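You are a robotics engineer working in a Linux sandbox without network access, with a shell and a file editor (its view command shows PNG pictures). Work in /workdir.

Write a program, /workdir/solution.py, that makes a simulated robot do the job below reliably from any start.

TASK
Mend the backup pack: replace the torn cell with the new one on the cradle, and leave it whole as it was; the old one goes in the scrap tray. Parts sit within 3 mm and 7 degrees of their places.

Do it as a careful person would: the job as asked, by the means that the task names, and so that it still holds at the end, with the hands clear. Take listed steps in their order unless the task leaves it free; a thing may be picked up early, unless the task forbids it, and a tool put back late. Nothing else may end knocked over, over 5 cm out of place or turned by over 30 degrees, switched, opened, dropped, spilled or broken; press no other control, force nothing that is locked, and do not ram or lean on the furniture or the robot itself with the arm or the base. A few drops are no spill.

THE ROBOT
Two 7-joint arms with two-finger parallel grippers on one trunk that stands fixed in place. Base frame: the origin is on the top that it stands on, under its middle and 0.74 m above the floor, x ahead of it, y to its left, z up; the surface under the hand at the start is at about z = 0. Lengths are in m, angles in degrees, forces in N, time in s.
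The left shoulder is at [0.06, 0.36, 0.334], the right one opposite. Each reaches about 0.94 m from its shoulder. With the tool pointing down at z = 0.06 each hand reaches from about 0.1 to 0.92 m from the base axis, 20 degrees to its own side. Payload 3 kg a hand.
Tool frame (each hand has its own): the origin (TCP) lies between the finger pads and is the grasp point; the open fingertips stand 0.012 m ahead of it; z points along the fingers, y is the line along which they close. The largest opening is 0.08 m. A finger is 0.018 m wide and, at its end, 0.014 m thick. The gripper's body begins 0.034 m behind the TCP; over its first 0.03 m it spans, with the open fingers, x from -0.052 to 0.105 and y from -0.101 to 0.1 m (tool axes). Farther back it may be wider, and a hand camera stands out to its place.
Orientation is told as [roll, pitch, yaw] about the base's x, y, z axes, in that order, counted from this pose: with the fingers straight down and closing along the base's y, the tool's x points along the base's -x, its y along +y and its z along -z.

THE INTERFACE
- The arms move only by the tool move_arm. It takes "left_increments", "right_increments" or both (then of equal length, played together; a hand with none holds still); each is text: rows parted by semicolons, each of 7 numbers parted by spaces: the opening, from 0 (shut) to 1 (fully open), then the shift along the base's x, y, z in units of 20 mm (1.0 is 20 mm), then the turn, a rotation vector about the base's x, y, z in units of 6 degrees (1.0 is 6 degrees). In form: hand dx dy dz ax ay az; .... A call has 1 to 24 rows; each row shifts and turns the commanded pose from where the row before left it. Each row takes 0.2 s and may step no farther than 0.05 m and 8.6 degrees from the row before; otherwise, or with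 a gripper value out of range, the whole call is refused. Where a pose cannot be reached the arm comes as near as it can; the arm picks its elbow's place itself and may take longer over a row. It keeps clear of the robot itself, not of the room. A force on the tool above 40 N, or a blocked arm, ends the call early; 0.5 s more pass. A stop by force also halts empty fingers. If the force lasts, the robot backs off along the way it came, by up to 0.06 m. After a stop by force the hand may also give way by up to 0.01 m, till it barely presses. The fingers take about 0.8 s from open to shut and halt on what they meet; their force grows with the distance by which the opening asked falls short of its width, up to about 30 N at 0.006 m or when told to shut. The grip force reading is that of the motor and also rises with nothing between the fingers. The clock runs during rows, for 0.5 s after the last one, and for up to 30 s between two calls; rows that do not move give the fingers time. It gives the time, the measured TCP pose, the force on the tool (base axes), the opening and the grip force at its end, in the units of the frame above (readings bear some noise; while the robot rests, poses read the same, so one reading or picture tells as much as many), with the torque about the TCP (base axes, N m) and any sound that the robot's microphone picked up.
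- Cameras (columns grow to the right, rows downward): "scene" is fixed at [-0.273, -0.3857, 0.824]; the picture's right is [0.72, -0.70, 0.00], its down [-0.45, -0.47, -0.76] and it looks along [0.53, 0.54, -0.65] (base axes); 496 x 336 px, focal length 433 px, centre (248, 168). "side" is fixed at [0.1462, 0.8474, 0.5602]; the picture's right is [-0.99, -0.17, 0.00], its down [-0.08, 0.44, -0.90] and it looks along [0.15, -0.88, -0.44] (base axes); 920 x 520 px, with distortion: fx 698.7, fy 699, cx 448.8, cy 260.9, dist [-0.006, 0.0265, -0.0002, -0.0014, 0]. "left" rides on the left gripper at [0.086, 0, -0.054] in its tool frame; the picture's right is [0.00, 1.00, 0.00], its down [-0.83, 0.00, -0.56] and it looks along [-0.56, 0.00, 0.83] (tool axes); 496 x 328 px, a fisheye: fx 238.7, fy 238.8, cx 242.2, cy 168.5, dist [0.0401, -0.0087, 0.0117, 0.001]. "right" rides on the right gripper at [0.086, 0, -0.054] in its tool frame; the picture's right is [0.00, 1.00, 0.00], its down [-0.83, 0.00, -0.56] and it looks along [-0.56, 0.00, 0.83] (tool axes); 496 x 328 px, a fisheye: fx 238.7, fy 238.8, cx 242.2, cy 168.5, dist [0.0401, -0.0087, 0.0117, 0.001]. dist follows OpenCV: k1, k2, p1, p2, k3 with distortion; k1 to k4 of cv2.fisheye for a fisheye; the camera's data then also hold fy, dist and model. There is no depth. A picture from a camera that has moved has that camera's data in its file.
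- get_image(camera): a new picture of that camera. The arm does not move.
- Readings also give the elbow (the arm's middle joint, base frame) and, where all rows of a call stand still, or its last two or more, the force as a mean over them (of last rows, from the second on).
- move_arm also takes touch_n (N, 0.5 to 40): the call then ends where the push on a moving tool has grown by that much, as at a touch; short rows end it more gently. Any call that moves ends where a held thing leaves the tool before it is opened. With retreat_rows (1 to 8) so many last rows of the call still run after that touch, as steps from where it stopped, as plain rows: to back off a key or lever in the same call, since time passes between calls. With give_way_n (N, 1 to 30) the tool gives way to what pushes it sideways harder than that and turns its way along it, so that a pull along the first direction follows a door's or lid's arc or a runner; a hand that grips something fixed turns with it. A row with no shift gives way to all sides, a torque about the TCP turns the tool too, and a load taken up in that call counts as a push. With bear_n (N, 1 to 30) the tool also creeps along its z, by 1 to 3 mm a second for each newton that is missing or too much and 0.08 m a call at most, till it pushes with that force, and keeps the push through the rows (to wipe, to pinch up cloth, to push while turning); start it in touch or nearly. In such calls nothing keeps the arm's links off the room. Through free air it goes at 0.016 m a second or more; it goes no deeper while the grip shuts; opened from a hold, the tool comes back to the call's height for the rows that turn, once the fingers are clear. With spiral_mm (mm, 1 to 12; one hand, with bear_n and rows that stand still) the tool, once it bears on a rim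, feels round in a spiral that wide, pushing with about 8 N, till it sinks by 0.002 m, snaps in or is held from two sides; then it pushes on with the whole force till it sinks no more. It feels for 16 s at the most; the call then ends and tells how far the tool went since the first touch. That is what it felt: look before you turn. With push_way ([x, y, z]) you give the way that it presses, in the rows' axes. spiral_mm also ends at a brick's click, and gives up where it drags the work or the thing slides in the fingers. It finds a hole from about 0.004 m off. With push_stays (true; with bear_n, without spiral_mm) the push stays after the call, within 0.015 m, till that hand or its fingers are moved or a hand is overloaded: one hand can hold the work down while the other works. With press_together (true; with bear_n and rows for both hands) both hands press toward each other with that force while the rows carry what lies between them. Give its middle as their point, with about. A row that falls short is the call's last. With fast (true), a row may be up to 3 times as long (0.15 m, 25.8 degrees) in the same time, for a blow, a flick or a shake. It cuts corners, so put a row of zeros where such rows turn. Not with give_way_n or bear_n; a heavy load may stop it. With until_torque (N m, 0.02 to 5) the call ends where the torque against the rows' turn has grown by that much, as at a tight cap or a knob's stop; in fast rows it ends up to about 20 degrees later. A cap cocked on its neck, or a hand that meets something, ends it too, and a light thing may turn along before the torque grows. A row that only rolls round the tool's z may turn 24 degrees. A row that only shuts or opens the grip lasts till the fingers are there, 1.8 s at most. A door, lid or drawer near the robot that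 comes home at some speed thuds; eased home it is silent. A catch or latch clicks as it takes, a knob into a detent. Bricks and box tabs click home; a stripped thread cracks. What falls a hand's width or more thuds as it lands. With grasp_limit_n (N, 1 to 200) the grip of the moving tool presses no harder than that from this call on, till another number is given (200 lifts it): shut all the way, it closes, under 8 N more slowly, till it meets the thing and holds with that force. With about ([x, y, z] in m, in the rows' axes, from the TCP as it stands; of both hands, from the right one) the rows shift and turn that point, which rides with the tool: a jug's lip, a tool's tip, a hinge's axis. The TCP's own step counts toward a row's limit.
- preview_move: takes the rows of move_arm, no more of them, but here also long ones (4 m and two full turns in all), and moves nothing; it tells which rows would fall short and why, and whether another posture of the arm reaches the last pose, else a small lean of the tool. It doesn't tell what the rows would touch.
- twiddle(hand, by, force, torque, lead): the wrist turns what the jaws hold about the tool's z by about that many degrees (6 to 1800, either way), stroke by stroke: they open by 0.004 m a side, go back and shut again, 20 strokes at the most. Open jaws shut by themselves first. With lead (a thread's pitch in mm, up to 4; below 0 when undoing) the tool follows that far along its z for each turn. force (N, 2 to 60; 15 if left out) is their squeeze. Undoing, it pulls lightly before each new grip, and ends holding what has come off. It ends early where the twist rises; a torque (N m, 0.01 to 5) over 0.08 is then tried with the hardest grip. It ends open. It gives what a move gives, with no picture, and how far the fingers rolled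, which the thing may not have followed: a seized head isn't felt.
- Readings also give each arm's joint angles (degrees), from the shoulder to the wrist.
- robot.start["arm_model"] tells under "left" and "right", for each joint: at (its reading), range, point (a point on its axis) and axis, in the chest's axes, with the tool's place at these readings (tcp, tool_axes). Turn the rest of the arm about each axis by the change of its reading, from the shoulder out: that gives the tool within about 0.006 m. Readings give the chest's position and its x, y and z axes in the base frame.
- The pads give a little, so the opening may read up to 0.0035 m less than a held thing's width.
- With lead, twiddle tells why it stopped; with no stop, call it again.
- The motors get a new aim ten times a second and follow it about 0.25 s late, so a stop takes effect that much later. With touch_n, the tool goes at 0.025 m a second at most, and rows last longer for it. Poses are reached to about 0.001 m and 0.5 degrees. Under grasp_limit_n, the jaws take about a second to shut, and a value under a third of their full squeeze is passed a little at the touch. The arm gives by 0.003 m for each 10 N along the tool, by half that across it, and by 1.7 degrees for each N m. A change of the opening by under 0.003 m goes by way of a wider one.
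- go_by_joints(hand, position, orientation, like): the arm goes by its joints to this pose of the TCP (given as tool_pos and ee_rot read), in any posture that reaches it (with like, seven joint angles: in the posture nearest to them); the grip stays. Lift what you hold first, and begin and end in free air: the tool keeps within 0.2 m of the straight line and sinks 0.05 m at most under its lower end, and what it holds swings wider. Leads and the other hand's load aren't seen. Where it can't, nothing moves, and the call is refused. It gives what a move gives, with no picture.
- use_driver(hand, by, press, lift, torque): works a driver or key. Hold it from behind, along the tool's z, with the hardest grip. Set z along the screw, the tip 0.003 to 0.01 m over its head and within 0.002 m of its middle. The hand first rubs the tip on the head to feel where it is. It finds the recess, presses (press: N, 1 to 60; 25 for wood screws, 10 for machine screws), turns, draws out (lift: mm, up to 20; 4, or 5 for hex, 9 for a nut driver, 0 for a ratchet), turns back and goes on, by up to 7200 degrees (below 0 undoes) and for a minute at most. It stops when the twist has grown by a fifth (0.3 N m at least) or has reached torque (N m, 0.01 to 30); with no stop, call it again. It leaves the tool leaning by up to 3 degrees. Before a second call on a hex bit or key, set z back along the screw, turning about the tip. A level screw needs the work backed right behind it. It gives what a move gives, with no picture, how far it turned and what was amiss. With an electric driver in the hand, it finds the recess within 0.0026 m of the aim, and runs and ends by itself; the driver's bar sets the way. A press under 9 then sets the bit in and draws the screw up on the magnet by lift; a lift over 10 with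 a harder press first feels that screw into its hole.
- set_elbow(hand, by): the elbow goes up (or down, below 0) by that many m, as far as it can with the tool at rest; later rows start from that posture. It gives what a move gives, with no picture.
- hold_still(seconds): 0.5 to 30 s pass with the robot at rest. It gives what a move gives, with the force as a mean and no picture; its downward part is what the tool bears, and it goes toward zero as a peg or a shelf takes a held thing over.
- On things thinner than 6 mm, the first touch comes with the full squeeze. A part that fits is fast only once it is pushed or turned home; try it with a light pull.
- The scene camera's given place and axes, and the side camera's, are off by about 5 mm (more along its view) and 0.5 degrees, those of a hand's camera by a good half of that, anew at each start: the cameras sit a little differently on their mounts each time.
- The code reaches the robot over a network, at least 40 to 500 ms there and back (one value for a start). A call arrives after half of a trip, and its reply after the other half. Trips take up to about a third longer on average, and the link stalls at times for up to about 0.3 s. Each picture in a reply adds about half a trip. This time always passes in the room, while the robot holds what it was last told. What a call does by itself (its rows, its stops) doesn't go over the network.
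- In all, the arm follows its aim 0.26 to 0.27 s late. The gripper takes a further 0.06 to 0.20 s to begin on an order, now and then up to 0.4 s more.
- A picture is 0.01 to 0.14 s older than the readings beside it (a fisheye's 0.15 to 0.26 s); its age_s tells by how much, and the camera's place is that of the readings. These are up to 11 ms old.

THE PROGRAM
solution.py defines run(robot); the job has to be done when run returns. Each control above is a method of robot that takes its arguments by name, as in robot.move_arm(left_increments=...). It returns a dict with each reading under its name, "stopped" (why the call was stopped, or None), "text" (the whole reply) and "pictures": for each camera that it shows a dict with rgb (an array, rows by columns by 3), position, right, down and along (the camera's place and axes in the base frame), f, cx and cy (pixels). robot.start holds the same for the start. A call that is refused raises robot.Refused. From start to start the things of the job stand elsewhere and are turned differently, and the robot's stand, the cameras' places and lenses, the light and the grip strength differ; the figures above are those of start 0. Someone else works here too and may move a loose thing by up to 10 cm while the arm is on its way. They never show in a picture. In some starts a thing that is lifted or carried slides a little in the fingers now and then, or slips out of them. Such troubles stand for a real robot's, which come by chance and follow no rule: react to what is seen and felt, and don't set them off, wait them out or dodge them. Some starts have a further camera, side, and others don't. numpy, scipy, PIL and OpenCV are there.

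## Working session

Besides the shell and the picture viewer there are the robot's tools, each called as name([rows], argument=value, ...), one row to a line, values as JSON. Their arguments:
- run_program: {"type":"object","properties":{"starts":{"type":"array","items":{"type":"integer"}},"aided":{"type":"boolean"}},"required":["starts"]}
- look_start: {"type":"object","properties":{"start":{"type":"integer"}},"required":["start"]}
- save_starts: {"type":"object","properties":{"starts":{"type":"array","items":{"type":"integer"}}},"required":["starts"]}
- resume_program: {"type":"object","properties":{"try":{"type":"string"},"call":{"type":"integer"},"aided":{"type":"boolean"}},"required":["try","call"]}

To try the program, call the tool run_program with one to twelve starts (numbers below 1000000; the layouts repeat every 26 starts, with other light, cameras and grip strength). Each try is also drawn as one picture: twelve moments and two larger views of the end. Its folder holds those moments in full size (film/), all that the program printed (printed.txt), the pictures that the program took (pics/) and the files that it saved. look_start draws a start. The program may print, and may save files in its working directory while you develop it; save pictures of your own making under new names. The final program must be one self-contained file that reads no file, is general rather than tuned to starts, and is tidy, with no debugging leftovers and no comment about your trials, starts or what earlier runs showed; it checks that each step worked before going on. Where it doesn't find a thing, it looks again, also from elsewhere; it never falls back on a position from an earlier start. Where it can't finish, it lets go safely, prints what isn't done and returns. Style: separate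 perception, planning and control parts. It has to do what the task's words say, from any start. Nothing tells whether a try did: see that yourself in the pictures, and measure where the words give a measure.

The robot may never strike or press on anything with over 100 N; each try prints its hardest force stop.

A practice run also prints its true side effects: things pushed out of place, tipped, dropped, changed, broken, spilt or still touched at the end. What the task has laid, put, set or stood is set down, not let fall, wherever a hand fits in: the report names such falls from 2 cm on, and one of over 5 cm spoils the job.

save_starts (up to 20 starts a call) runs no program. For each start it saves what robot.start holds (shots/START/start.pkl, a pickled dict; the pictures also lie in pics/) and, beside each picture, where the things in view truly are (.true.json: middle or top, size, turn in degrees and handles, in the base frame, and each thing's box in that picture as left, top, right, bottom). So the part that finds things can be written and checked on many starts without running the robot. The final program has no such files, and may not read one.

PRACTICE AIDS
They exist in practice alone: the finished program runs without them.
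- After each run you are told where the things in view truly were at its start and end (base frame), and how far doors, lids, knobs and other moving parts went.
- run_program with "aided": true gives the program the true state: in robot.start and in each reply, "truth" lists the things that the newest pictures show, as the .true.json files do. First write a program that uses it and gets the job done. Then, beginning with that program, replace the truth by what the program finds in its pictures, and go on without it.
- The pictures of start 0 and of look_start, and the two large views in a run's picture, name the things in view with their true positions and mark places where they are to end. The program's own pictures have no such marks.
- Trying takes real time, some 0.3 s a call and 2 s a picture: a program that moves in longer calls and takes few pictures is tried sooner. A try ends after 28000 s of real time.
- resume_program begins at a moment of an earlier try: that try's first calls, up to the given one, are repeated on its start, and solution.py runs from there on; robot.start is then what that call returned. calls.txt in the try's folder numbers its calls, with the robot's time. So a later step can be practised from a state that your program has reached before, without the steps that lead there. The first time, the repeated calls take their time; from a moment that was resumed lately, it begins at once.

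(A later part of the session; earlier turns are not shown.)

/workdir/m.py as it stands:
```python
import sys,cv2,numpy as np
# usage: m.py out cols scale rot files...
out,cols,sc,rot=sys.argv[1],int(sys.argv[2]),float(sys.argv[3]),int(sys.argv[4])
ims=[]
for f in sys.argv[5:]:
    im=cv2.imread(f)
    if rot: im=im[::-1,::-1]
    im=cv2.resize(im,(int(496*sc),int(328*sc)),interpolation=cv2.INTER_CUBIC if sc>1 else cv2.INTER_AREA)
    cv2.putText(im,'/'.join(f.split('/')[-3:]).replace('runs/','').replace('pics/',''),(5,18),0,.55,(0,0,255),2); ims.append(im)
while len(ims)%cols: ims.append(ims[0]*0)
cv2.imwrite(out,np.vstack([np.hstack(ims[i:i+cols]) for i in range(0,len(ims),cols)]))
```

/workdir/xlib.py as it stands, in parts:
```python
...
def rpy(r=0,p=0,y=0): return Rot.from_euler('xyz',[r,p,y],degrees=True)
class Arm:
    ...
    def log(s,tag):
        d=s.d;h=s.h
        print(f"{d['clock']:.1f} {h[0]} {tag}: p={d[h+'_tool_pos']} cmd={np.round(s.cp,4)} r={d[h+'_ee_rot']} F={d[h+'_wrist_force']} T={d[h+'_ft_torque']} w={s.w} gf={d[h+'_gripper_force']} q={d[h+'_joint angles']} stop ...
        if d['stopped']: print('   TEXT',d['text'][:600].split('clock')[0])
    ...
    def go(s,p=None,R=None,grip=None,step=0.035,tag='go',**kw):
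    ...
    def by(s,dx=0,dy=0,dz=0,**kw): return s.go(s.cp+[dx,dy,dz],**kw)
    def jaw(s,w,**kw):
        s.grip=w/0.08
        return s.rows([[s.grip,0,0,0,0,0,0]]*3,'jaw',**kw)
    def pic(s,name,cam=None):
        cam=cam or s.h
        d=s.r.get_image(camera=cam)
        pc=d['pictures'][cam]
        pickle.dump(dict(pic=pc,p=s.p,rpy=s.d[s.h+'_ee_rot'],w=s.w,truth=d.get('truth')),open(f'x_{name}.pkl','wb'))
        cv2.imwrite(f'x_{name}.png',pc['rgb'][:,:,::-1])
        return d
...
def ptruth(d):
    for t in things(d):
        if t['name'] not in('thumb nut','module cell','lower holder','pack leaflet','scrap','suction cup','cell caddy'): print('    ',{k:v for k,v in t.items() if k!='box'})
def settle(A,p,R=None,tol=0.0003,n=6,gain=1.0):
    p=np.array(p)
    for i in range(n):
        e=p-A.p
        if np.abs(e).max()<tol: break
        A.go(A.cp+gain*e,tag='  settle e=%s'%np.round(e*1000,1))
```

View /workdir/v/a.png

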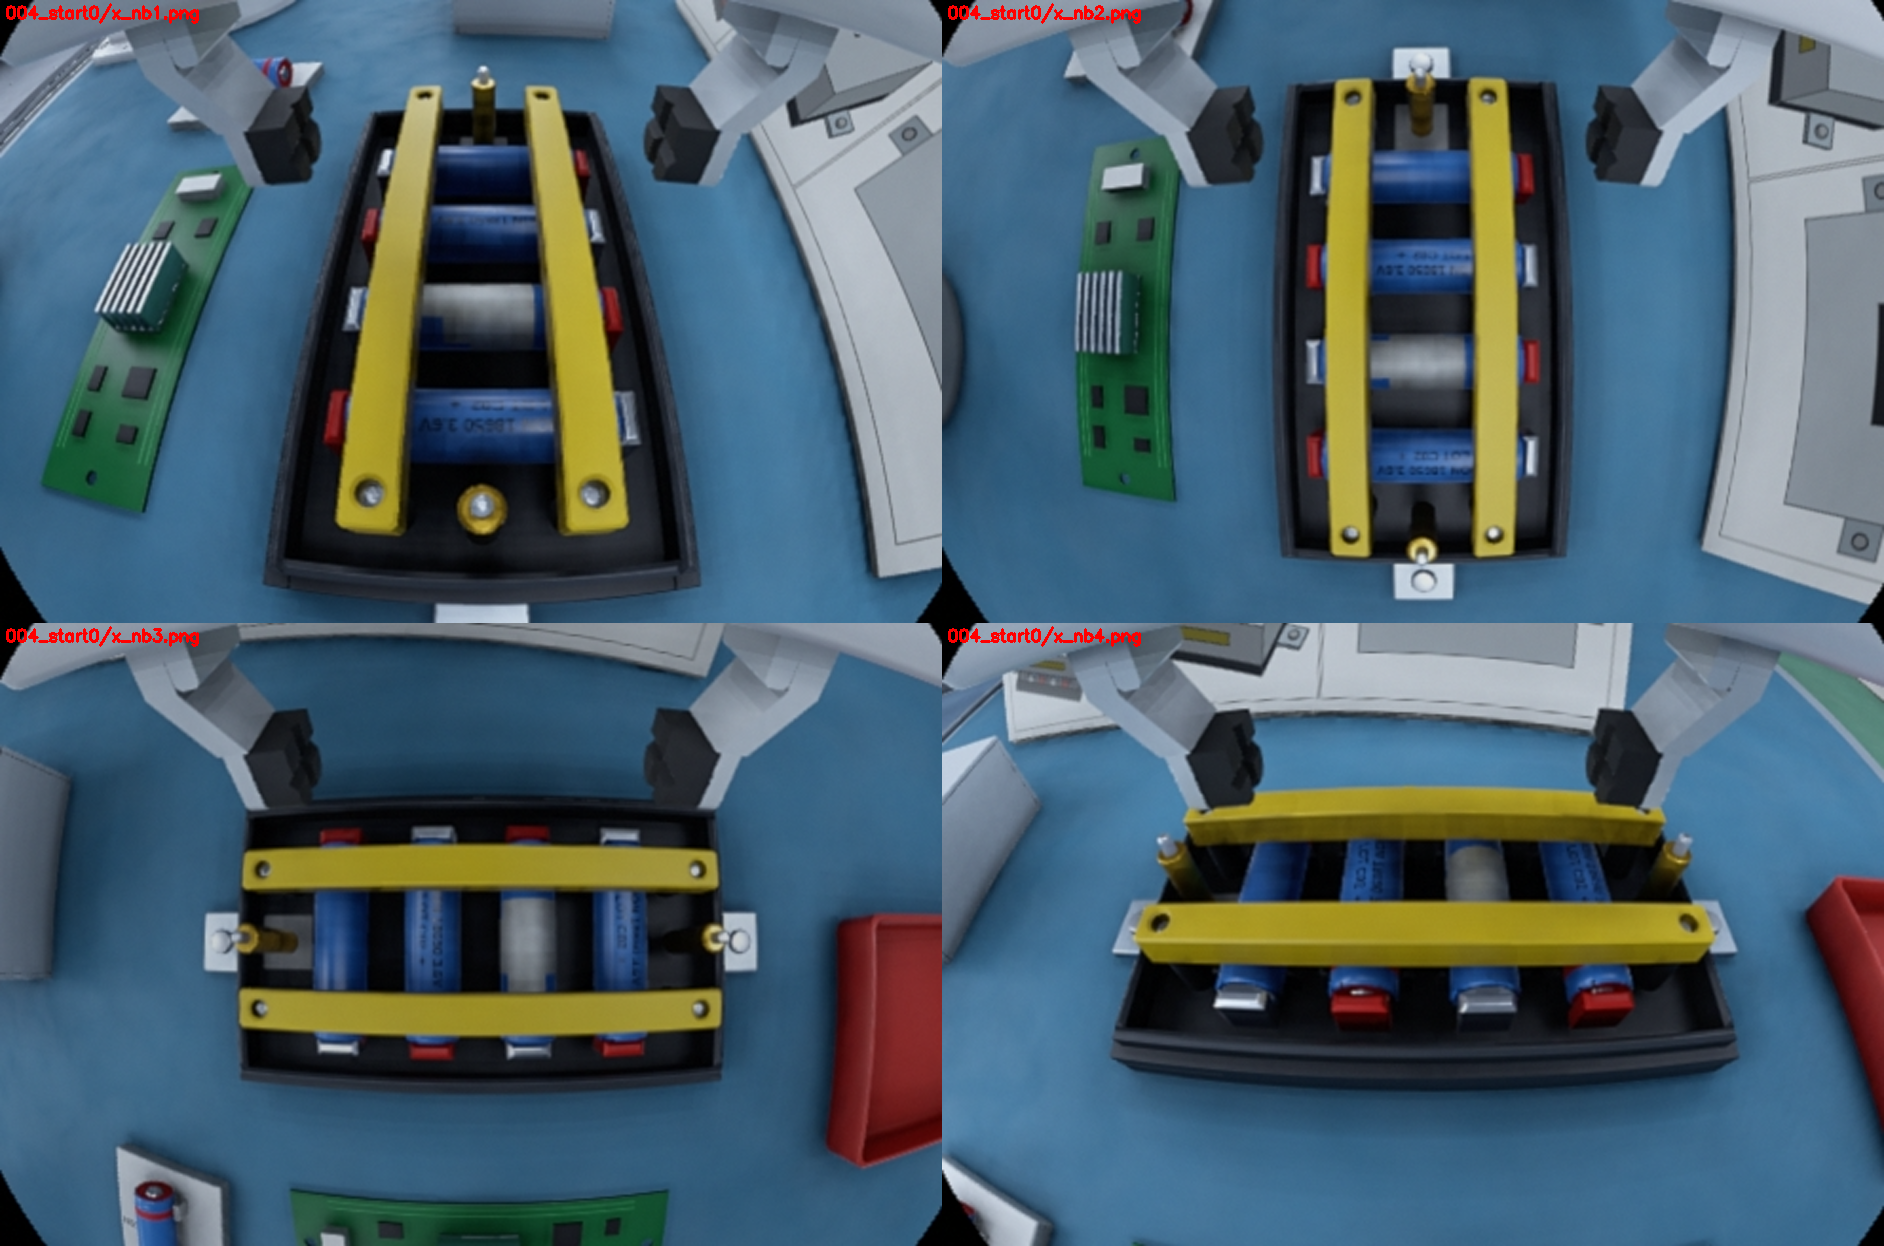

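View /workdir/v/b.png

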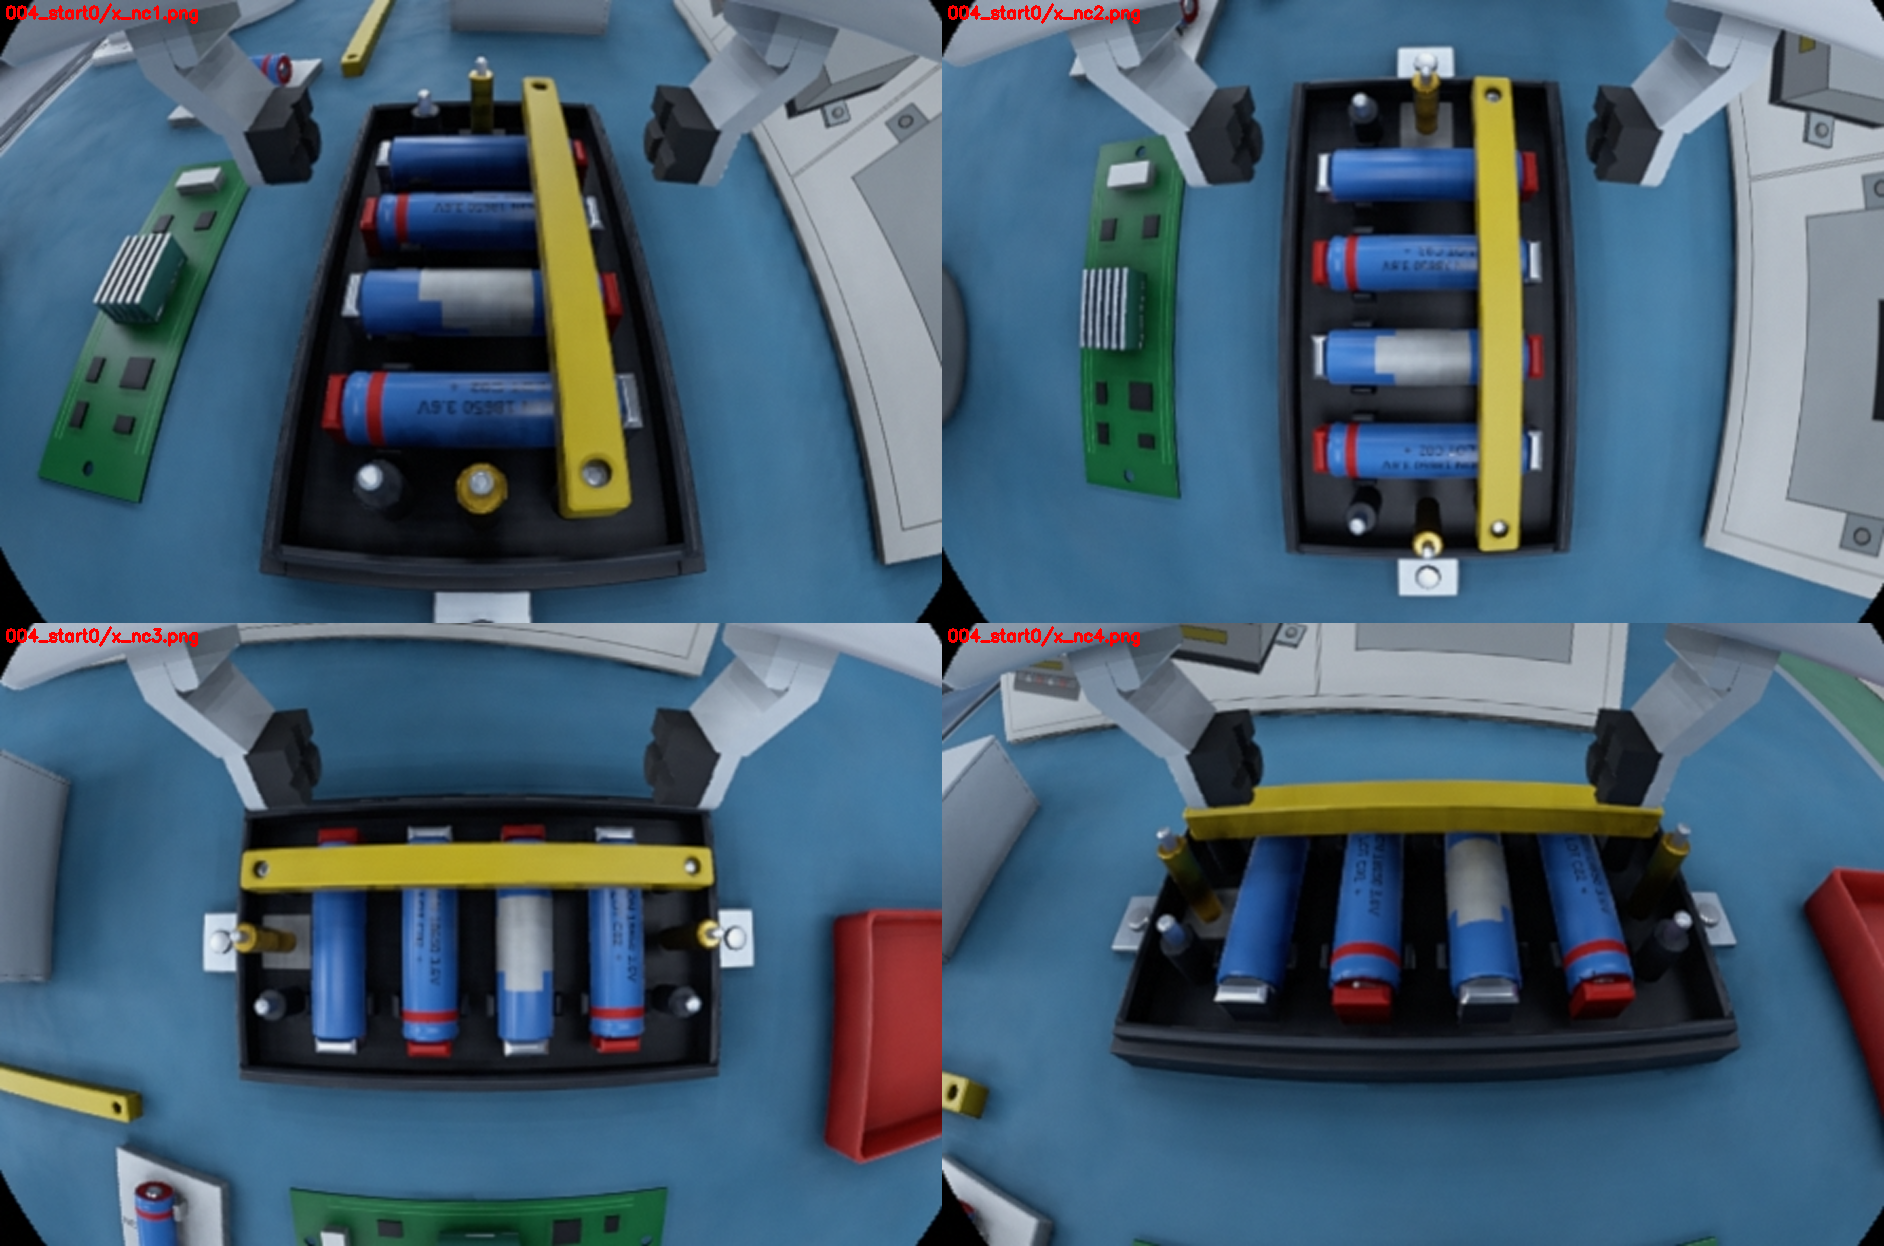

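```bash
cd /workdir; sed -i "s/if d\['stopped'\]: print('   TEXT'.*/ex=[l for l in d['text'].split('\\\\n') if not l.startswith(('left_','right_','chest','clock','left joints','right joints'))]\n        if ex: print('   TEXT',ex)/; s/ stop={d\['stopped'\]}//" xlib.py; sed -i 's/tol=0.0003,n=6,gain=1.0/tol=0.00045,n=6,gain=0.6/' xlib.py
cat > e3.py <<'E'
def run(robot):
    L=Arm(robot,'left'); A=Arm(robot,'right')
    x,y=0.298,0.02
    Y=rpy(0,0,90)
    def move(name,src,z,w,dst,zd):
        A.go([*src,0.13],Y,grip=w/0.08); 
        A.go([*src,z+0.025],step=0.02); settle(A,[*src,z+0.025]); d=A.pic(name+'_a'); ptruth(d)
        A.by(dz=-0.025,step=0.01); settle(A,[*src,z]); d=A.pic(name+'_b')
        A.jaw(0); A.pic(name+'_c')
        for i in range(6): A.by(dz=0.0007)
        A.by(dz=0.015,step=0.003)
        A.go([*src,0.13],step=0.02); d=A.pic(name+'_d'); ptruth(d)
        A.go([*dst,0.13])
        A.go([*dst,zd+0.012])
        A.go([*dst,zd-0.008],touch_n=3,step=0.002)
        A.jaw(w)
        A.go([*dst,0.10]);d=A.pic(name+'_e'); ptruth(d)
        A.go([*dst,0.13])
    move('clipB',(x+0.022,y),0.040,0.026,(0.37,-0.17),0.013)
    cy=0.004
    A.go([x,cy,0.13],rpy(),grip=0.0195/0.08)
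    A.go([x,cy,0.045]); settle(A,[x,cy,0.045]); A.pic('c0')
    for i in range(10):
        A.by(dz=-0.002)
        if A.f[2]>8: break
    A.pic('c1'); A.pic('c1s','side')
    A.jaw(0); d=A.pic('c2'); ptruth(d)
    for i in range(8): A.by(dz=0.001)
    A.by(dz=0.06,step=0.01);  d=A.pic('c3'); ptruth(d); A.pic('c3s','side')
E
cat xlib.py e3.py > solution.py; tail -1 runs/004_start0/calls.txt
cat > pl.sh <<'E'
sed 's/ q=\[[^]]*\]//; s/ stop=None//' $1/printed.txt | cut -c1-${2:-330}
E
```

```text
120 122.1 s move_arm
```

resume_program(try="004_start0", call=120, aided=true)

```text
start 0: the program ran to its end; ended at 180 s after 64 calls; force stops 0; side effects: pk torn is still touched; picture: runs/005_start0/film.png
truly, at the start (base frame, m): cell middle [0.157, 0.165, 0.017], turned -99.0 degrees; pack lid middle [0.298, 0.02, 0.049], turned -90.0 degrees; scrap top [0.253, -0.2, 0.004], turned -90.0 degrees; pack leaflet middle [0.537, 0.116, 0.133], turned -97.0 degrees; scrap tray middle [0.253, -0.2, 0.013], turned -90.0 degrees; thumb nut middle [0.433, -0.44, 0.007], turned -90.0 degrees
truly, at the end (base frame, m): cell middle [0.298, 0.068, 0.017], turned -90.0 degrees; cell middle [0.298, 0.037, 0.017], turned -90.0 degrees; cell middle [0.157, 0.165, 0.017], turned -99.0 degrees; cell middle [0.298, -0.028, 0.017], turned -90.0 degrees; cell clip middle [0.222, 0.251, 0.006], turned -90.0 degrees; cell clip middle [0.371, -0.169, 0.006], turned -90.0 degrees; protection board middle [0.168, 0.021, 0.009], turned -90.0 degrees; pack lid middle [0.33, 0.329, 0.035], turned -90.0 degrees; torn cell middle [0.297, 0.003, 0.082], turned -90.0 degrees; scrap top [0.253, -0.2, 0.004], turned -90.0 degrees; scrap tray middle [0.253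, -0.2, 0.013], turned -90.0 degrees; cradle middle [0.158, 0.165, 0.008], turned -99.0 degrees; pack leaflet middle [0.537, 0.116, 0.133], turned -97.0 degrees; suction cup middle [0.238, 0.583, 0.018], turned -90.0 degrees; module cell middle [0.253, -0.438, 0.037], turned 51.0 degrees
0299] cmd=[0.2972 0.0045 0.0304] r=[-0.1, -0.2, 0.1] F=[-0.7, -0.5, -0.3] T=[0.03, -0.03, -0.01] w=0.0171 gf=29.9 q=[44.2, 21.9, 9.2, 147.1, -18.0, 11.8, 70.4]
176.6 r go: p=[0.2967, 0.0039, 0.0308] cmd=[0.2972 0.0045 0.0314] r=[-0.1, -0.2, 0.1] F=[-0.6, 0.1, -0.7] T=[-0.01, 0.0, 0.03] w=0.0171 gf=30.2 q=[44.1, 21.7, 9.3, 147.2, -17.9, 11.9, 70.3]
177.4 r go: p=[0.2967, 0.0039, 0.0315] cmd=[0.2972 0.0045 0.0324] r=[-0.1, -0.2, 0.1] F=[0.5, -0.4, -0.8] T=[-0.01, 0.0, -0.02] w=0.0171 gf=30.1 q=[44.1, 21.6, 9.4, 147.2, -17.8, 12.0, 70.2]
178.3 r go: p=[0.2966, 0.0042, 0.0326] cmd=[0.2972 0.0045 0.0334] r=[-0.1, -0.2, 0.1] F=[0.0, -0.4, -0.3] T=[-0.02, -0.02, 0.0] w=0.0171 gf=30.2 q=[43.9, 21.4, 9.6, 147.3, -17.7, 12.2, 70.1]
180.1 r go: p=[0.2967, 0.0034, 0.0922] cmd=[0.2972 0.0045 0.0934] r=[-0.2, -0.2, 0.1] F=[0.0, -0.1, -0.8] T=[-0.02, 0.02, -0.03] w=0.0171 gf=29.6 q=[38.6, 10.4, 16.7, 149.7, -9.2, 20.5, 63.6]
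     {'name': 'cell', 'centre': [0.298, 0.068, 0.017], 'size': [0.018, 0.018, 0.065], 'yaw': -90.0, 'tilt': 90, 'foot_top_z': [0.008, 0.026]}
     {'name': 'cell', 'centre': [0.298, 0.037, 0.017], 'size': [0.018, 0.018, 0.065], 'yaw': -90.0, 'tilt': 90, 'foot_top_z': [0.006, 0.028]}
     {'name': 'cell', 'centre': [0.157, 0.165, 0.017], 'size': [0.018, 0.018, 0.065], 'yaw': -99.0, 'tilt': 90, 'foot_top_z': [0.007, 0.027]}
     {'name': 'cell', 'centre': [0.298, -0.028, 0.017], 'size': [0.018, 0.018, 0.065], 'yaw': -90.0, 'tilt': 90, 'foot_top_z': [0.004, 0.03]}
     {'name': 'cell clip', 'centre': [0.222, 0.251, 0.006], 'size': [0.152, 0.012, 0.011], 'yaw': -90.0, 'tilt': 0, 'foot_top_z': [0.0, 0.011]}
     {'name': 'cell clip', 'centre': [0.371, -0.169, 0.006], 'size': [0.152, 0.012, 0.011], 'yaw': -90.0, 'tilt': 0, 'foot_top_z': [0.0, 0.011]}
     {'name': 'protection board', 'centre': [0.168, 0.021, 0.009], 'size': [0.158, 0.052, 0.017], 'yaw': -90.0, 'tilt': 0, 'foot_top_z': [0.0, 0.017]}
     {'name': 'pack lid', 'centre': [0.33, 0.329, 0.035], 'size': [0.182, 0.106, 0.07], 'yaw': -90.0, 'tilt': 0, 'foot_top_z': [0.0, 0.07]}
     {'name': 'torn cell', 'centre': [0.297, 0.003, 0.082], 'size': [0.018, 0.018, 0.065], 'yaw': -90.0, 'tilt': 90, 'foot_top_z': [0.071, 0.093]}
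     {'name': 'scrap tray', 'centre': [0.253, -0.2, 0.013], 'size': [0.12, 0.11, 0.025], 'yaw': -90.0, 'tilt': 0, 'foot_top_z': [0.0, 0.025]}
     {'name': 'cradle', 'centre': [0.158, 0.165, 0.008], 'size': [0.06, 0.08, 0.016], 'yaw': -99.0, 'tilt': 0, 'foot_top_z': [0.0, 0.016]}
```

```bash
cd /workdir; R=runs/005_start0; sh pl.sh $R | grep -v "^     {" | grep -v settle| sed 's/ T=\[[^]]*\]//' ; python m.py v/a.png 2 1.9 1 $R/x_c[0-3].png
```

```text
123.5 r go: p=[0.3196, 0.0184, 0.131] cmd=[0.32 0.02 0.13] r=[0.2, 0.1, 90.0] F=[-0.4, 0.4, 0.9] w=0.0266 gf=0.0
124.9 r go: p=[0.3218, 0.0195, 0.0665] cmd=[0.32  0.02  0.065] r=[0.3, 0.1, 90.0] F=[-0.4, -0.4, 0.4] w=0.0266 gf=0.1
131.2 r go: p=[0.3191, 0.0203, 0.0396] cmd=[0.3194 0.0193 0.0392] r=[0.2, 0.1, 90.0] F=[0.6, -0.9, 0.3] w=0.0266 gf=0.1
137.8 r jaw: p=[0.32, 0.0194, 0.0395] cmd=[0.3189 0.0195 0.0397] r=[0.2, 0.1, 90.0] F=[0.7, -0.2, 0.4] w=0.0112 gf=30.1
139.5 r go: p=[0.32, 0.0194, 0.0395] cmd=[0.3189 0.0195 0.0404] r=[0.2, 0.1, 90.0] F=[0.0, 1.2, -3.5] w=0.0112 gf=30.0
141.1 r go: p=[0.3201, 0.0194, 0.0411] cmd=[0.3189 0.0195 0.0411] r=[0.2, 0.1, 90.0] F=[-0.7, 0.1, -0.2] w=0.0112 gf=30.4
   TEXT ['heard: pop']
141.9 r go: p=[0.3199, 0.0195, 0.0421] cmd=[0.3189 0.0195 0.0418] r=[0.2, 0.1, 90.0] F=[0.4, 0.7, 0.2] w=0.0112 gf=30.0
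142.7 r go: p=[0.3201, 0.0194, 0.043] cmd=[0.3189 0.0195 0.0425] r=[0.2, 0.1, 90.0] F=[0.4, 0.6, 0.6] w=0.0112 gf=29.8
143.5 r go: p=[0.32, 0.0194, 0.0439] cmd=[0.3189 0.0195 0.0432] r=[0.2, 0.1, 90.0] F=[-0.6, 0.0, 0.0] w=0.0112 gf=29.6
144.3 r go: p=[0.3199, 0.0194, 0.0438] cmd=[0.3189 0.0195 0.0439] r=[0.2, 0.1, 90.0] F=[0.2, -0.5, -0.4] w=0.0112 gf=30.2
145.9 r go: p=[0.3196, 0.0201, 0.0598] cmd=[0.3189 0.0195 0.0589] r=[0.2, 0.1, 90.0] F=[0.0, -0.9, -1.2] w=0.0112 gf=30.0
147.3 r go: p=[0.321, 0.0201, 0.1319] cmd=[0.32 0.02 0.13] r=[0.2, 0.1, 90.0] F=[-0.6, 0.4, -0.5] w=0.0112 gf=29.9
149.3 r go: p=[0.3679, -0.1713, 0.1323] cmd=[ 0.37 -0.17  0.13] r=[0.2, 0.1, 90.1] F=[0.3, 0.7, 0.0] w=0.0112 gf=30.2
150.5 r go: p=[0.3711, -0.1725, 0.0263] cmd=[ 0.37  -0.17   0.025] r=[0.2, 0.1, 90.0] F=[-0.1, -0.3, -0.8] w=0.0112 gf=29.7
152.9 r go: p=[0.3707, -0.1695, 0.0126] cmd=[ 0.37  -0.17   0.005] r=[0.2, 0.1, 90.0] F=[0.6, -0.5, -0.1] w=0.0112 gf=30.4
   TEXT ["stopped in row 9 (right hand): the force on the tool changed by as much as was asked; the commanded pose now lies on the row's line, as far along as the tool got"]
154.3 r jaw: p=[0.3708, -0.1695, 0.0125] cmd=[ 0.3707 -0.1695  0.0126] r=[0.2, 0.1, 90.0] F=[-0.4, -0.1, -0.5] w=0.0263 gf=0.1
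155.5 r go: p=[0.3705, -0.1707, 0.1007] cmd=[ 0.37 -0.17  0.1 ] r=[0.1, 0.1, 90.0] F=[0.4, -0.4, 0.6] w=0.0263 gf=0.0
156.6 r go: p=[0.3711, -0.1713, 0.1311] cmd=[ 0.37 -0.17  0.13] r=[0.2, 0.1, 90.0] F=[-0.4, -0.7, -1.2] w=0.0263 gf=0.0
159.6 r go: p=[0.2961, 0.0022, 0.1291] cmd=[0.298 0.004 0.13 ] r=[-0.2, -0.1, -0.1] F=[-0.1, 0.2, -0.4] w=0.0191 gf=0.1
160.8 r go: p=[0.2994, 0.0031, 0.0443] cmd=[0.298 0.004 0.045] r=[-0.2, -0.1, 0.1] F=[-0.1, -0.1, -0.2] w=0.0191 gf=0.0
162.6 r go: p=[0.298, 0.0039, 0.0424] cmd=[0.2972 0.0045 0.0434] r=[-0.2, -0.1, 0.1] F=[0.2, -0.2, -0.3] w=0.0191 gf=0.1
163.4 r go: p=[0.2965, 0.004, 0.0403] cmd=[0.2972 0.0045 0.0414] r=[-0.1, -0.1, 0.1] F=[-0.1, -0.5, 0.2] w=0.0191 gf=0.1
164.2 r go: p=[0.2967, 0.0042, 0.0384] cmd=[0.2972 0.0045 0.0394] r=[-0.1, -0.1, 0.1] F=[0.0, 0.6, 0.3] w=0.0191 gf=0.1
165.1 r go: p=[0.2977, 0.0041, 0.0374] cmd=[0.2972 0.0045 0.0374] r=[-0.1, -0.1, 0.1] F=[-0.7, -1.0, -0.5] w=0.0191 gf=0.0
165.9 r go: p=[0.2981, 0.0039, 0.0347] cmd=[0.2972 0.0045 0.0354] r=[-0.1, -0.1, 0.1] F=[0.6, 0.5, 0.4] w=0.0191 gf=0.1
166.7 r go: p=[0.2975, 0.0037, 0.0331] cmd=[0.2972 0.0045 0.0334] r=[-0.1, -0.1, 0.1] F=[0.0, 0.9, 0.0] w=0.0191 gf=0.1
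167.5 r go: p=[0.2975, 0.0042, 0.0313] cmd=[0.2972 0.0045 0.0314] r=[-0.1, -0.1, 0.1] F=[-0.3, 1.2, 1.6] w=0.019 gf=0.2
168.3 r go: p=[0.2971, 0.0041, 0.0303] cmd=[0.2972 0.0045 0.0294] r=[-0.1, -0.1, 0.1] F=[1.1, 3.3, 2.1] w=0.0189 gf=0.0
169.1 r go: p=[0.2977, 0.0041, 0.0279] cmd=[0.2972 0.0045 0.0274] r=[-0.1, -0.1, 0.1] F=[0.0, 3.6, 1.7] w=0.0189 gf=0.0
169.9 r go: p=[0.2975, 0.0041, 0.0273] cmd=[0.2972 0.0045 0.0254] r=[-0.1, -0.2, 0.1] F=[1.2, 1.8, 4.0] w=0.0186 gf=0.0
171.7 r jaw: p=[0.2969, 0.0037, 0.0269] cmd=[0.2972 0.0045 0.0254] r=[-0.1, -0.2, 0.0] F=[1.7, 1.0, 5.0] w=0.0171 gf=30.0
172.6 r go: p=[0.2969, 0.0037, 0.0269] cmd=[0.2972 0.0045 0.0264] r=[-0.1, -0.2, 0.0] F=[-0.5, 0.1, 2.9] w=0.0171 gf=29.8
173.4 r go: p=[0.2967, 0.0035, 0.0269] cmd=[0.2972 0.0045 0.0274] r=[-0.2, -0.2, 0.1] F=[-0.5, 0.3, 1.0] w=0.0171 gf=29.4
174.2 r go: p=[0.2976, 0.0042, 0.0277] cmd=[0.2972 0.0045 0.0284] r=[-0.1, -0.2, 0.1] F=[0.1, -0.8, -0.2] w=0.0171 gf=30.3
175.0 r go: p=[0.2967, 0.0041, 0.029] cmd=[0.2972 0.0045 0.0294] r=[-0.1, -0.2, 0.1] F=[0.2, 0.2, -0.7] w=0.0171 gf=30.1
175.8 r go: p=[0.2965, 0.0038, 0.0299] cmd=[0.2972 0.0045 0.0304] r=[-0.1, -0.2, 0.1] F=[-0.7, -0.5, -0.3] w=0.0171 gf=29.9
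176.6 r go: p=[0.2967, 0.0039, 0.0308] cmd=[0.2972 0.0045 0.0314] r=[-0.1, -0.2, 0.1] F=[-0.6, 0.1, -0.7] w=0.0171 gf=30.2
177.4 r go: p=[0.2967, 0.0039, 0.0315] cmd=[0.2972 0.0045 0.0324] r=[-0.1, -0.2, 0.1] F=[0.5, -0.4, -0.8] w=0.0171 gf=30.1
178.3 r go: p=[0.2966, 0.0042, 0.0326] cmd=[0.2972 0.0045 0.0334] r=[-0.1, -0.2, 0.1] F=[0.0, -0.4, -0.3] w=0.0171 gf=30.2
180.1 r go: p=[0.2967, 0.0034, 0.0922] cmd=[0.2972 0.0045 0.0934] r=[-0.2, -0.2, 0.1] F=[0.0, -0.1, -0.8] w=0.0171 gf=29.6
```

View /workdir/v/a.png

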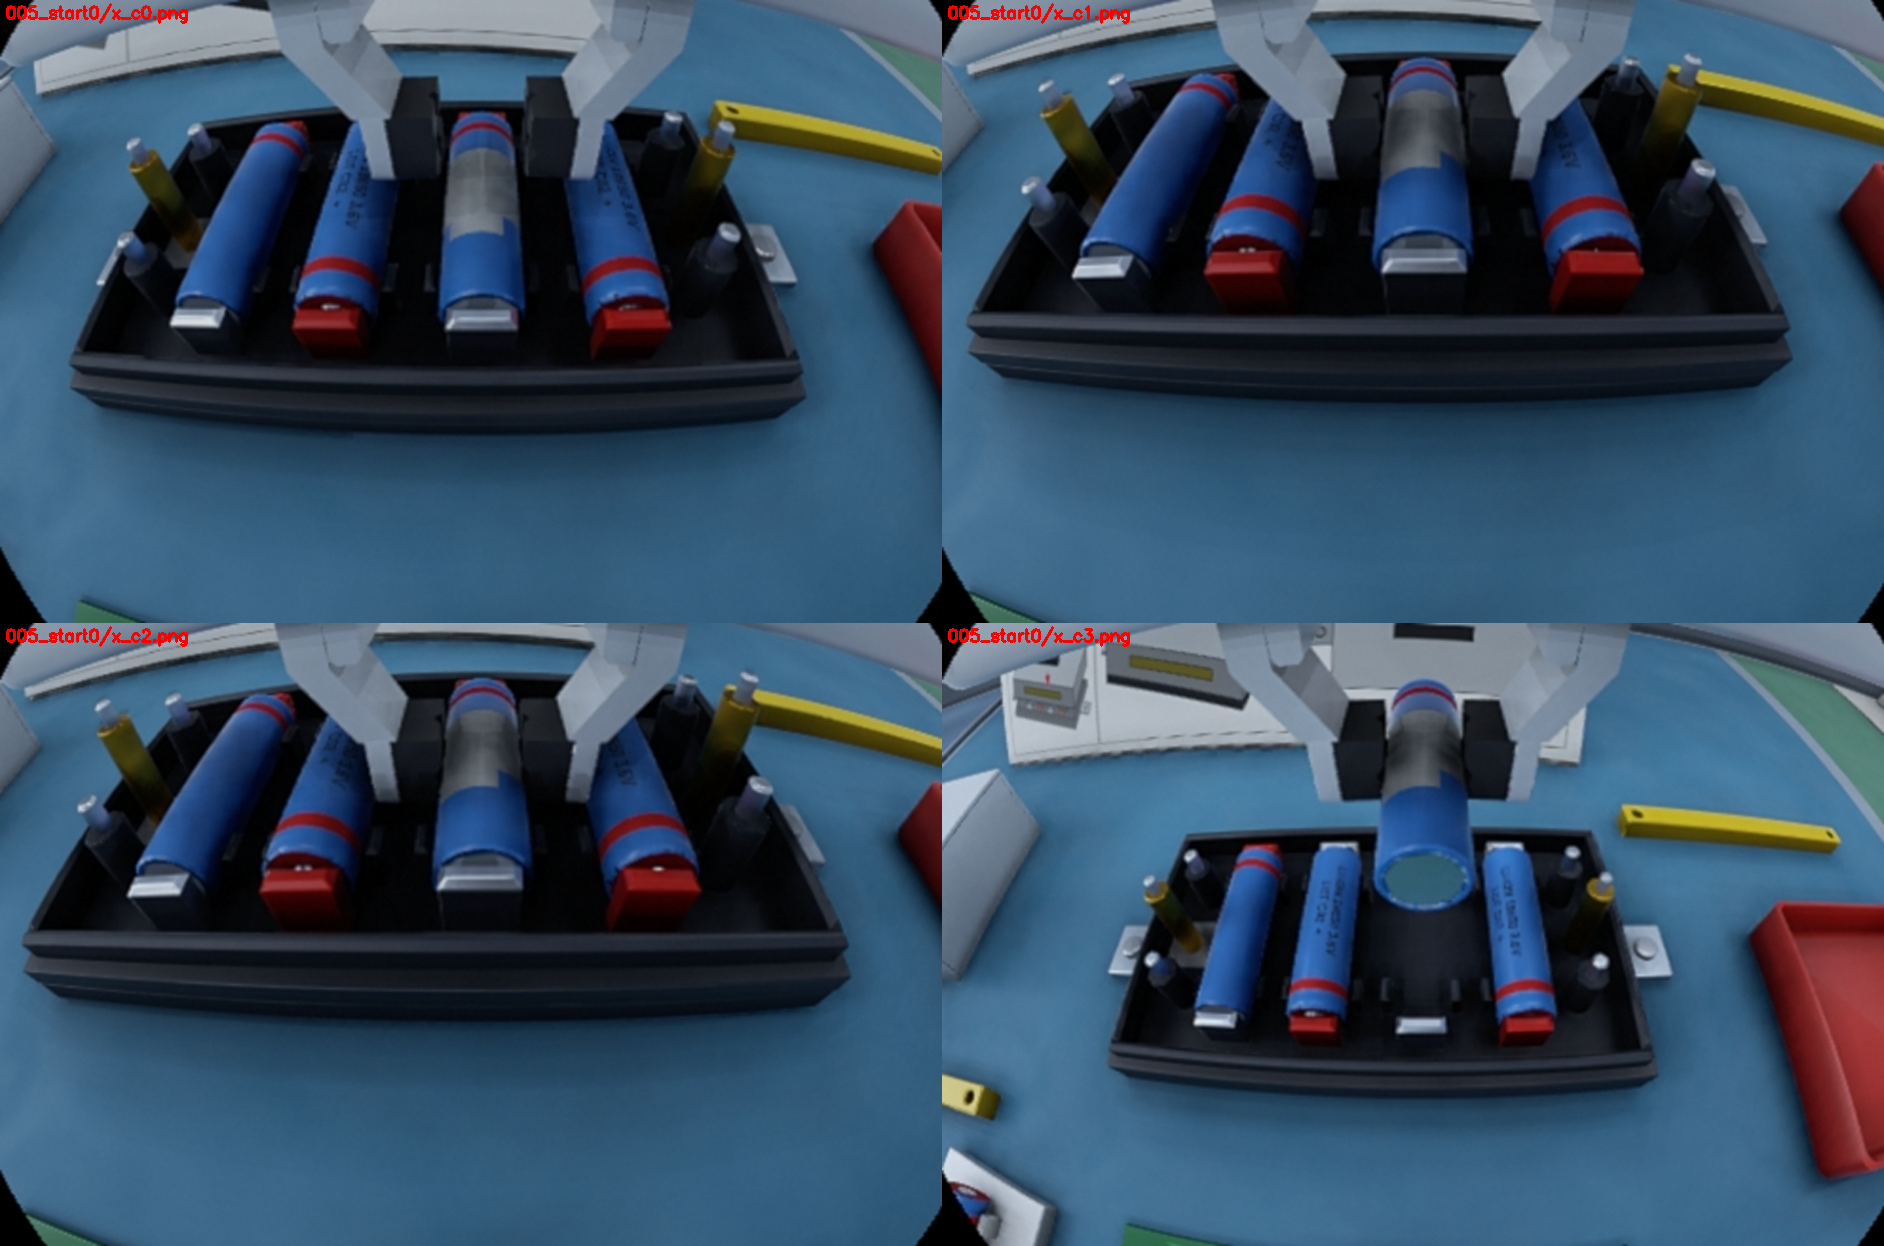

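```bash
cd /workdir; cat > e4.py <<'E'
def run(robot):
    L=Arm(robot,'left'); A=Arm(robot,'right')
    x,y=0.298,0.02
    Y=rpy(0,0,90)
    A.go([0.26,-0.19,0.093],rpy())
    A.go([0.26,-0.19,0.035]); A.pic('t0')
    A.go([0.26,-0.19,0.015],touch_n=3,step=0.002); A.jaw(0.03); A.by(dz=0.08); d=A.pic('t1'); ptruth(d)
    A.go([0.3,0,0.13]); 
    c=np.array([0.157,0.165])
    A.go([*c,0.13],rpy(0,0,-9),grip=1); A.pic('n0')
    A.go([*c,0.06]); A.pic('n1')
    A.go([*c,0.06],grip=0.4);A.go([*c,0.027]); settle(A,[*c,0.027]); A.pic('n2')
    A.jaw(0); A.by(dz=0.08,step=0.01); d=A.pic('n3'); ptruth(d)
    cy=0.004
    A.go([x,cy,0.1],rpy()); A.go([x,cy,0.046]); settle(A,[x,cy,0.046]); A.pic('n4')
    for i in range(12):
        A.by(dz=-0.002)
        if A.f[2]>8: break
    d=A.pic('n5'); ptruth(d)
    A.jaw(0.0205); A.by(dz=0.02,step=0.004); A.by(dz=0.04); d=A.pic('n6'); ptruth(d)
    A.go([x,y,0.13],Y)
    def back(name,src,zs,w,dst,zd):
        A.go([*src,0.13],Y,grip=w/0.08); 
        A.go([*src,zs+0.025],step=0.02); d=A.pic(name+'_a')
        A.by(dz=-0.025,step=0.01); settle(A,[*src,zs]); d=A.pic(name+'_b')
        A.jaw(0); A.pic(name+'_c')
        A.go([*src,0.13],step=0.02); d=A.pic(name+'_d'); ptruth(d)
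        A.go([*dst,0.13])
        A.go([*dst,zd+0.012]); settle(A,[*dst,zd+0.012]); d=A.pic(name+'_f'); ptruth(d)
        for i in range(14):
            A.by(dz=-0.0015)
            if A.f[2]>15: break
        A.jaw(w)
        A.go([*dst,0.10]);d=A.pic(name+'_e'); ptruth(d)
        A.go([*dst,0.13])
    back('clipB',(0.371,-0.169),0.0135,0.026,(x+0.022,y),0.0405)
    back('clipA',(0.222,0.251),0.0135,0.026,(x-0.022,y),0.0405)
    back('board',(0.168,0.021),0.015,0.045,(x,y),0.056)
    back('lid',(0.33,0.329),0.065,0.04,(x,y),0.079)
E
cat xlib.py e4.py > solution.py; tail -1 runs/005_start0/calls.txt
```

```text
184 180.4 s get_image
```

resume_program(try="005_start0", call=184, aided=true)

```text
start 0: the program ran to its end; ended at 358 s after 188 calls; force stops 0; side effects: none; picture: runs/006_start0/film.png
truly, at the start (base frame, m): cell middle [0.157, 0.165, 0.017], turned -99.0 degrees; pack lid middle [0.298, 0.02, 0.049], turned -90.0 degrees; scrap top [0.253, -0.2, 0.004], turned -90.0 degrees; pack leaflet middle [0.537, 0.116, 0.133], turned -97.0 degrees; scrap tray middle [0.253, -0.2, 0.013], turned -90.0 degrees; thumb nut middle [0.433, -0.44, 0.007], turned -90.0 degrees
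truly, at the end (base frame, m): cell middle [0.298, 0.068, 0.017], turned -90.0 degrees; cell middle [0.299, 0.037, 0.017], turned -90.0 degrees; cell middle [0.299, 0.004, 0.017], turned -90.0 degrees; cell middle [0.298, -0.027, 0.017], turned -90.0 degrees; cell clip middle [0.214, 0.279, 0.006], turned -89.0 degrees; cell clip middle [0.32, 0.02, 0.032], turned -90.0 degrees; protection board middle [0.298, 0.02, 0.05], turned -90.0 degrees; pack lid middle [0.298, 0.02, 0.049], turned -90.0 degrees; torn cell middle [0.261, -0.188, 0.013], turned -90.0 degrees; scrap top [0.253, -0.2, 0.004], turned -90.0 degrees; cradle middle [0.158, 0.165, 0.008], turned -99.0 degrees; pack leaflet middle [0.537, 0.116, 0.133], turned -97.0 degrees; scrap tray middle [0.253, -0.2, 0.013], turned -90.0 degrees; suction cup middle [0.238, 0.583, 0.018], turned -90.0 degrees
8, 144.8, 38.5, 25.0, -59.7]
   TEXT ['hardest press of base, trunk or arm so far: 47 N', 'stops so far: 7']
355.9 r jaw: p=[0.2978, 0.019, 0.08] cmd=[0.2983 0.0206 0.0754] r=[0.0, -0.1, 90.1] F=[0.2, -0.1, -0.3] T=[-0.05, -0.01, 0.01] w=0.0399 gf=0.0 q=[-69.6, -21.3, 133.7, 144.8, 38.5, 25.0, -59.7]
   TEXT ['hardest press of base, trunk or arm so far: 47 N', 'stops so far: 7']
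356.7 r go: p=[0.2978, 0.0213, 0.1005] cmd=[0.298 0.02  0.1  ] r=[0.0, -0.1, 90.1] F=[-0.2, -0.3, 0.8] T=[-0.03, 0.01, 0.02] w=0.0399 gf=0.0 q=[-64.9, -18.2, 128.0, 145.5, 32.9, 26.8, -55.6]
   TEXT ['hardest press of base, trunk or arm so far: 47 N', 'stops so far: 7']
     {'name': 'cell', 'centre': [0.298, 0.068, 0.017], 'size': [0.018, 0.018, 0.065], 'yaw': -90.0, 'tilt': 90, 'foot_top_z': [0.008, 0.026]}
     {'name': 'cell', 'centre': [0.299, 0.037, 0.017], 'size': [0.018, 0.018, 0.065], 'yaw': -90.0, 'tilt': 90, 'foot_top_z': [0.006, 0.028]}
     {'name': 'cell', 'centre': [0.299, 0.004, 0.017], 'size': [0.018, 0.018, 0.065], 'yaw': -90.0, 'tilt': 90, 'foot_top_z': [0.007, 0.028]}
     {'name': 'cell', 'centre': [0.298, -0.027, 0.017], 'size': [0.018, 0.018, 0.065], 'yaw': -90.0, 'tilt': 90, 'foot_top_z': [0.005, 0.03]}
     {'name': 'cell clip', 'centre': [0.214, 0.279, 0.006], 'size': [0.152, 0.012, 0.011], 'yaw': -89.0, 'tilt': 0, 'foot_top_z': [0.0, 0.011]}
     {'name': 'cell clip', 'centre': [0.32, 0.02, 0.032], 'size': [0.152, 0.012, 0.011], 'yaw': -90.0, 'tilt': 0, 'foot_top_z': [0.027, 0.038]}
     {'name': 'protection board', 'centre': [0.298, 0.02, 0.05], 'size': [0.158, 0.052, 0.017], 'yaw': -90.0, 'tilt': 0, 'foot_top_z': [0.041, 0.058]}
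     {'name': 'pack lid', 'centre': [0.298, 0.02, 0.049], 'size': [0.182, 0.106, 0.07], 'yaw': -90.0, 'tilt': 0, 'foot_top_z': [0.014, 0.084]}
     {'name': 'torn cell', 'centre': [0.261, -0.188, 0.013], 'size': [0.018, 0.018, 0.065], 'yaw': -90.0, 'tilt': 90, 'foot_top_z': [0.002, 0.024]}
     {'name': 'cradle', 'centre': [0.158, 0.165, 0.008], 'size': [0.06, 0.08, 0.016], 'yaw': -99.0, 'tilt': 0, 'foot_top_z': [0.0, 0.016]}
     {'name': 'scrap tray', 'centre': [0.253, -0.2, 0.013], 'size': [0.12, 0.11, 0.025], 'yaw': -90.0, 'tilt': 0, 'foot_top_z': [0.0, 0.025]}
357.8 r go: p=[0.2983, 0.0203, 0.1293] cmd=[0.298 0.02  0.13 ] r=[0.0, -0.1, 90.1] F=[0.5, -0.6, 0.6] T=[0.0, -0.01, 0.0] w=0.0399 gf=0.2 q=[-57.1, -12.6, 118.4, 146.6, 23.2, 29.3, -48.8]
   TEXT ['hardest press of base, trunk or arm so far: 47 N', 'stops so far: 7']
```

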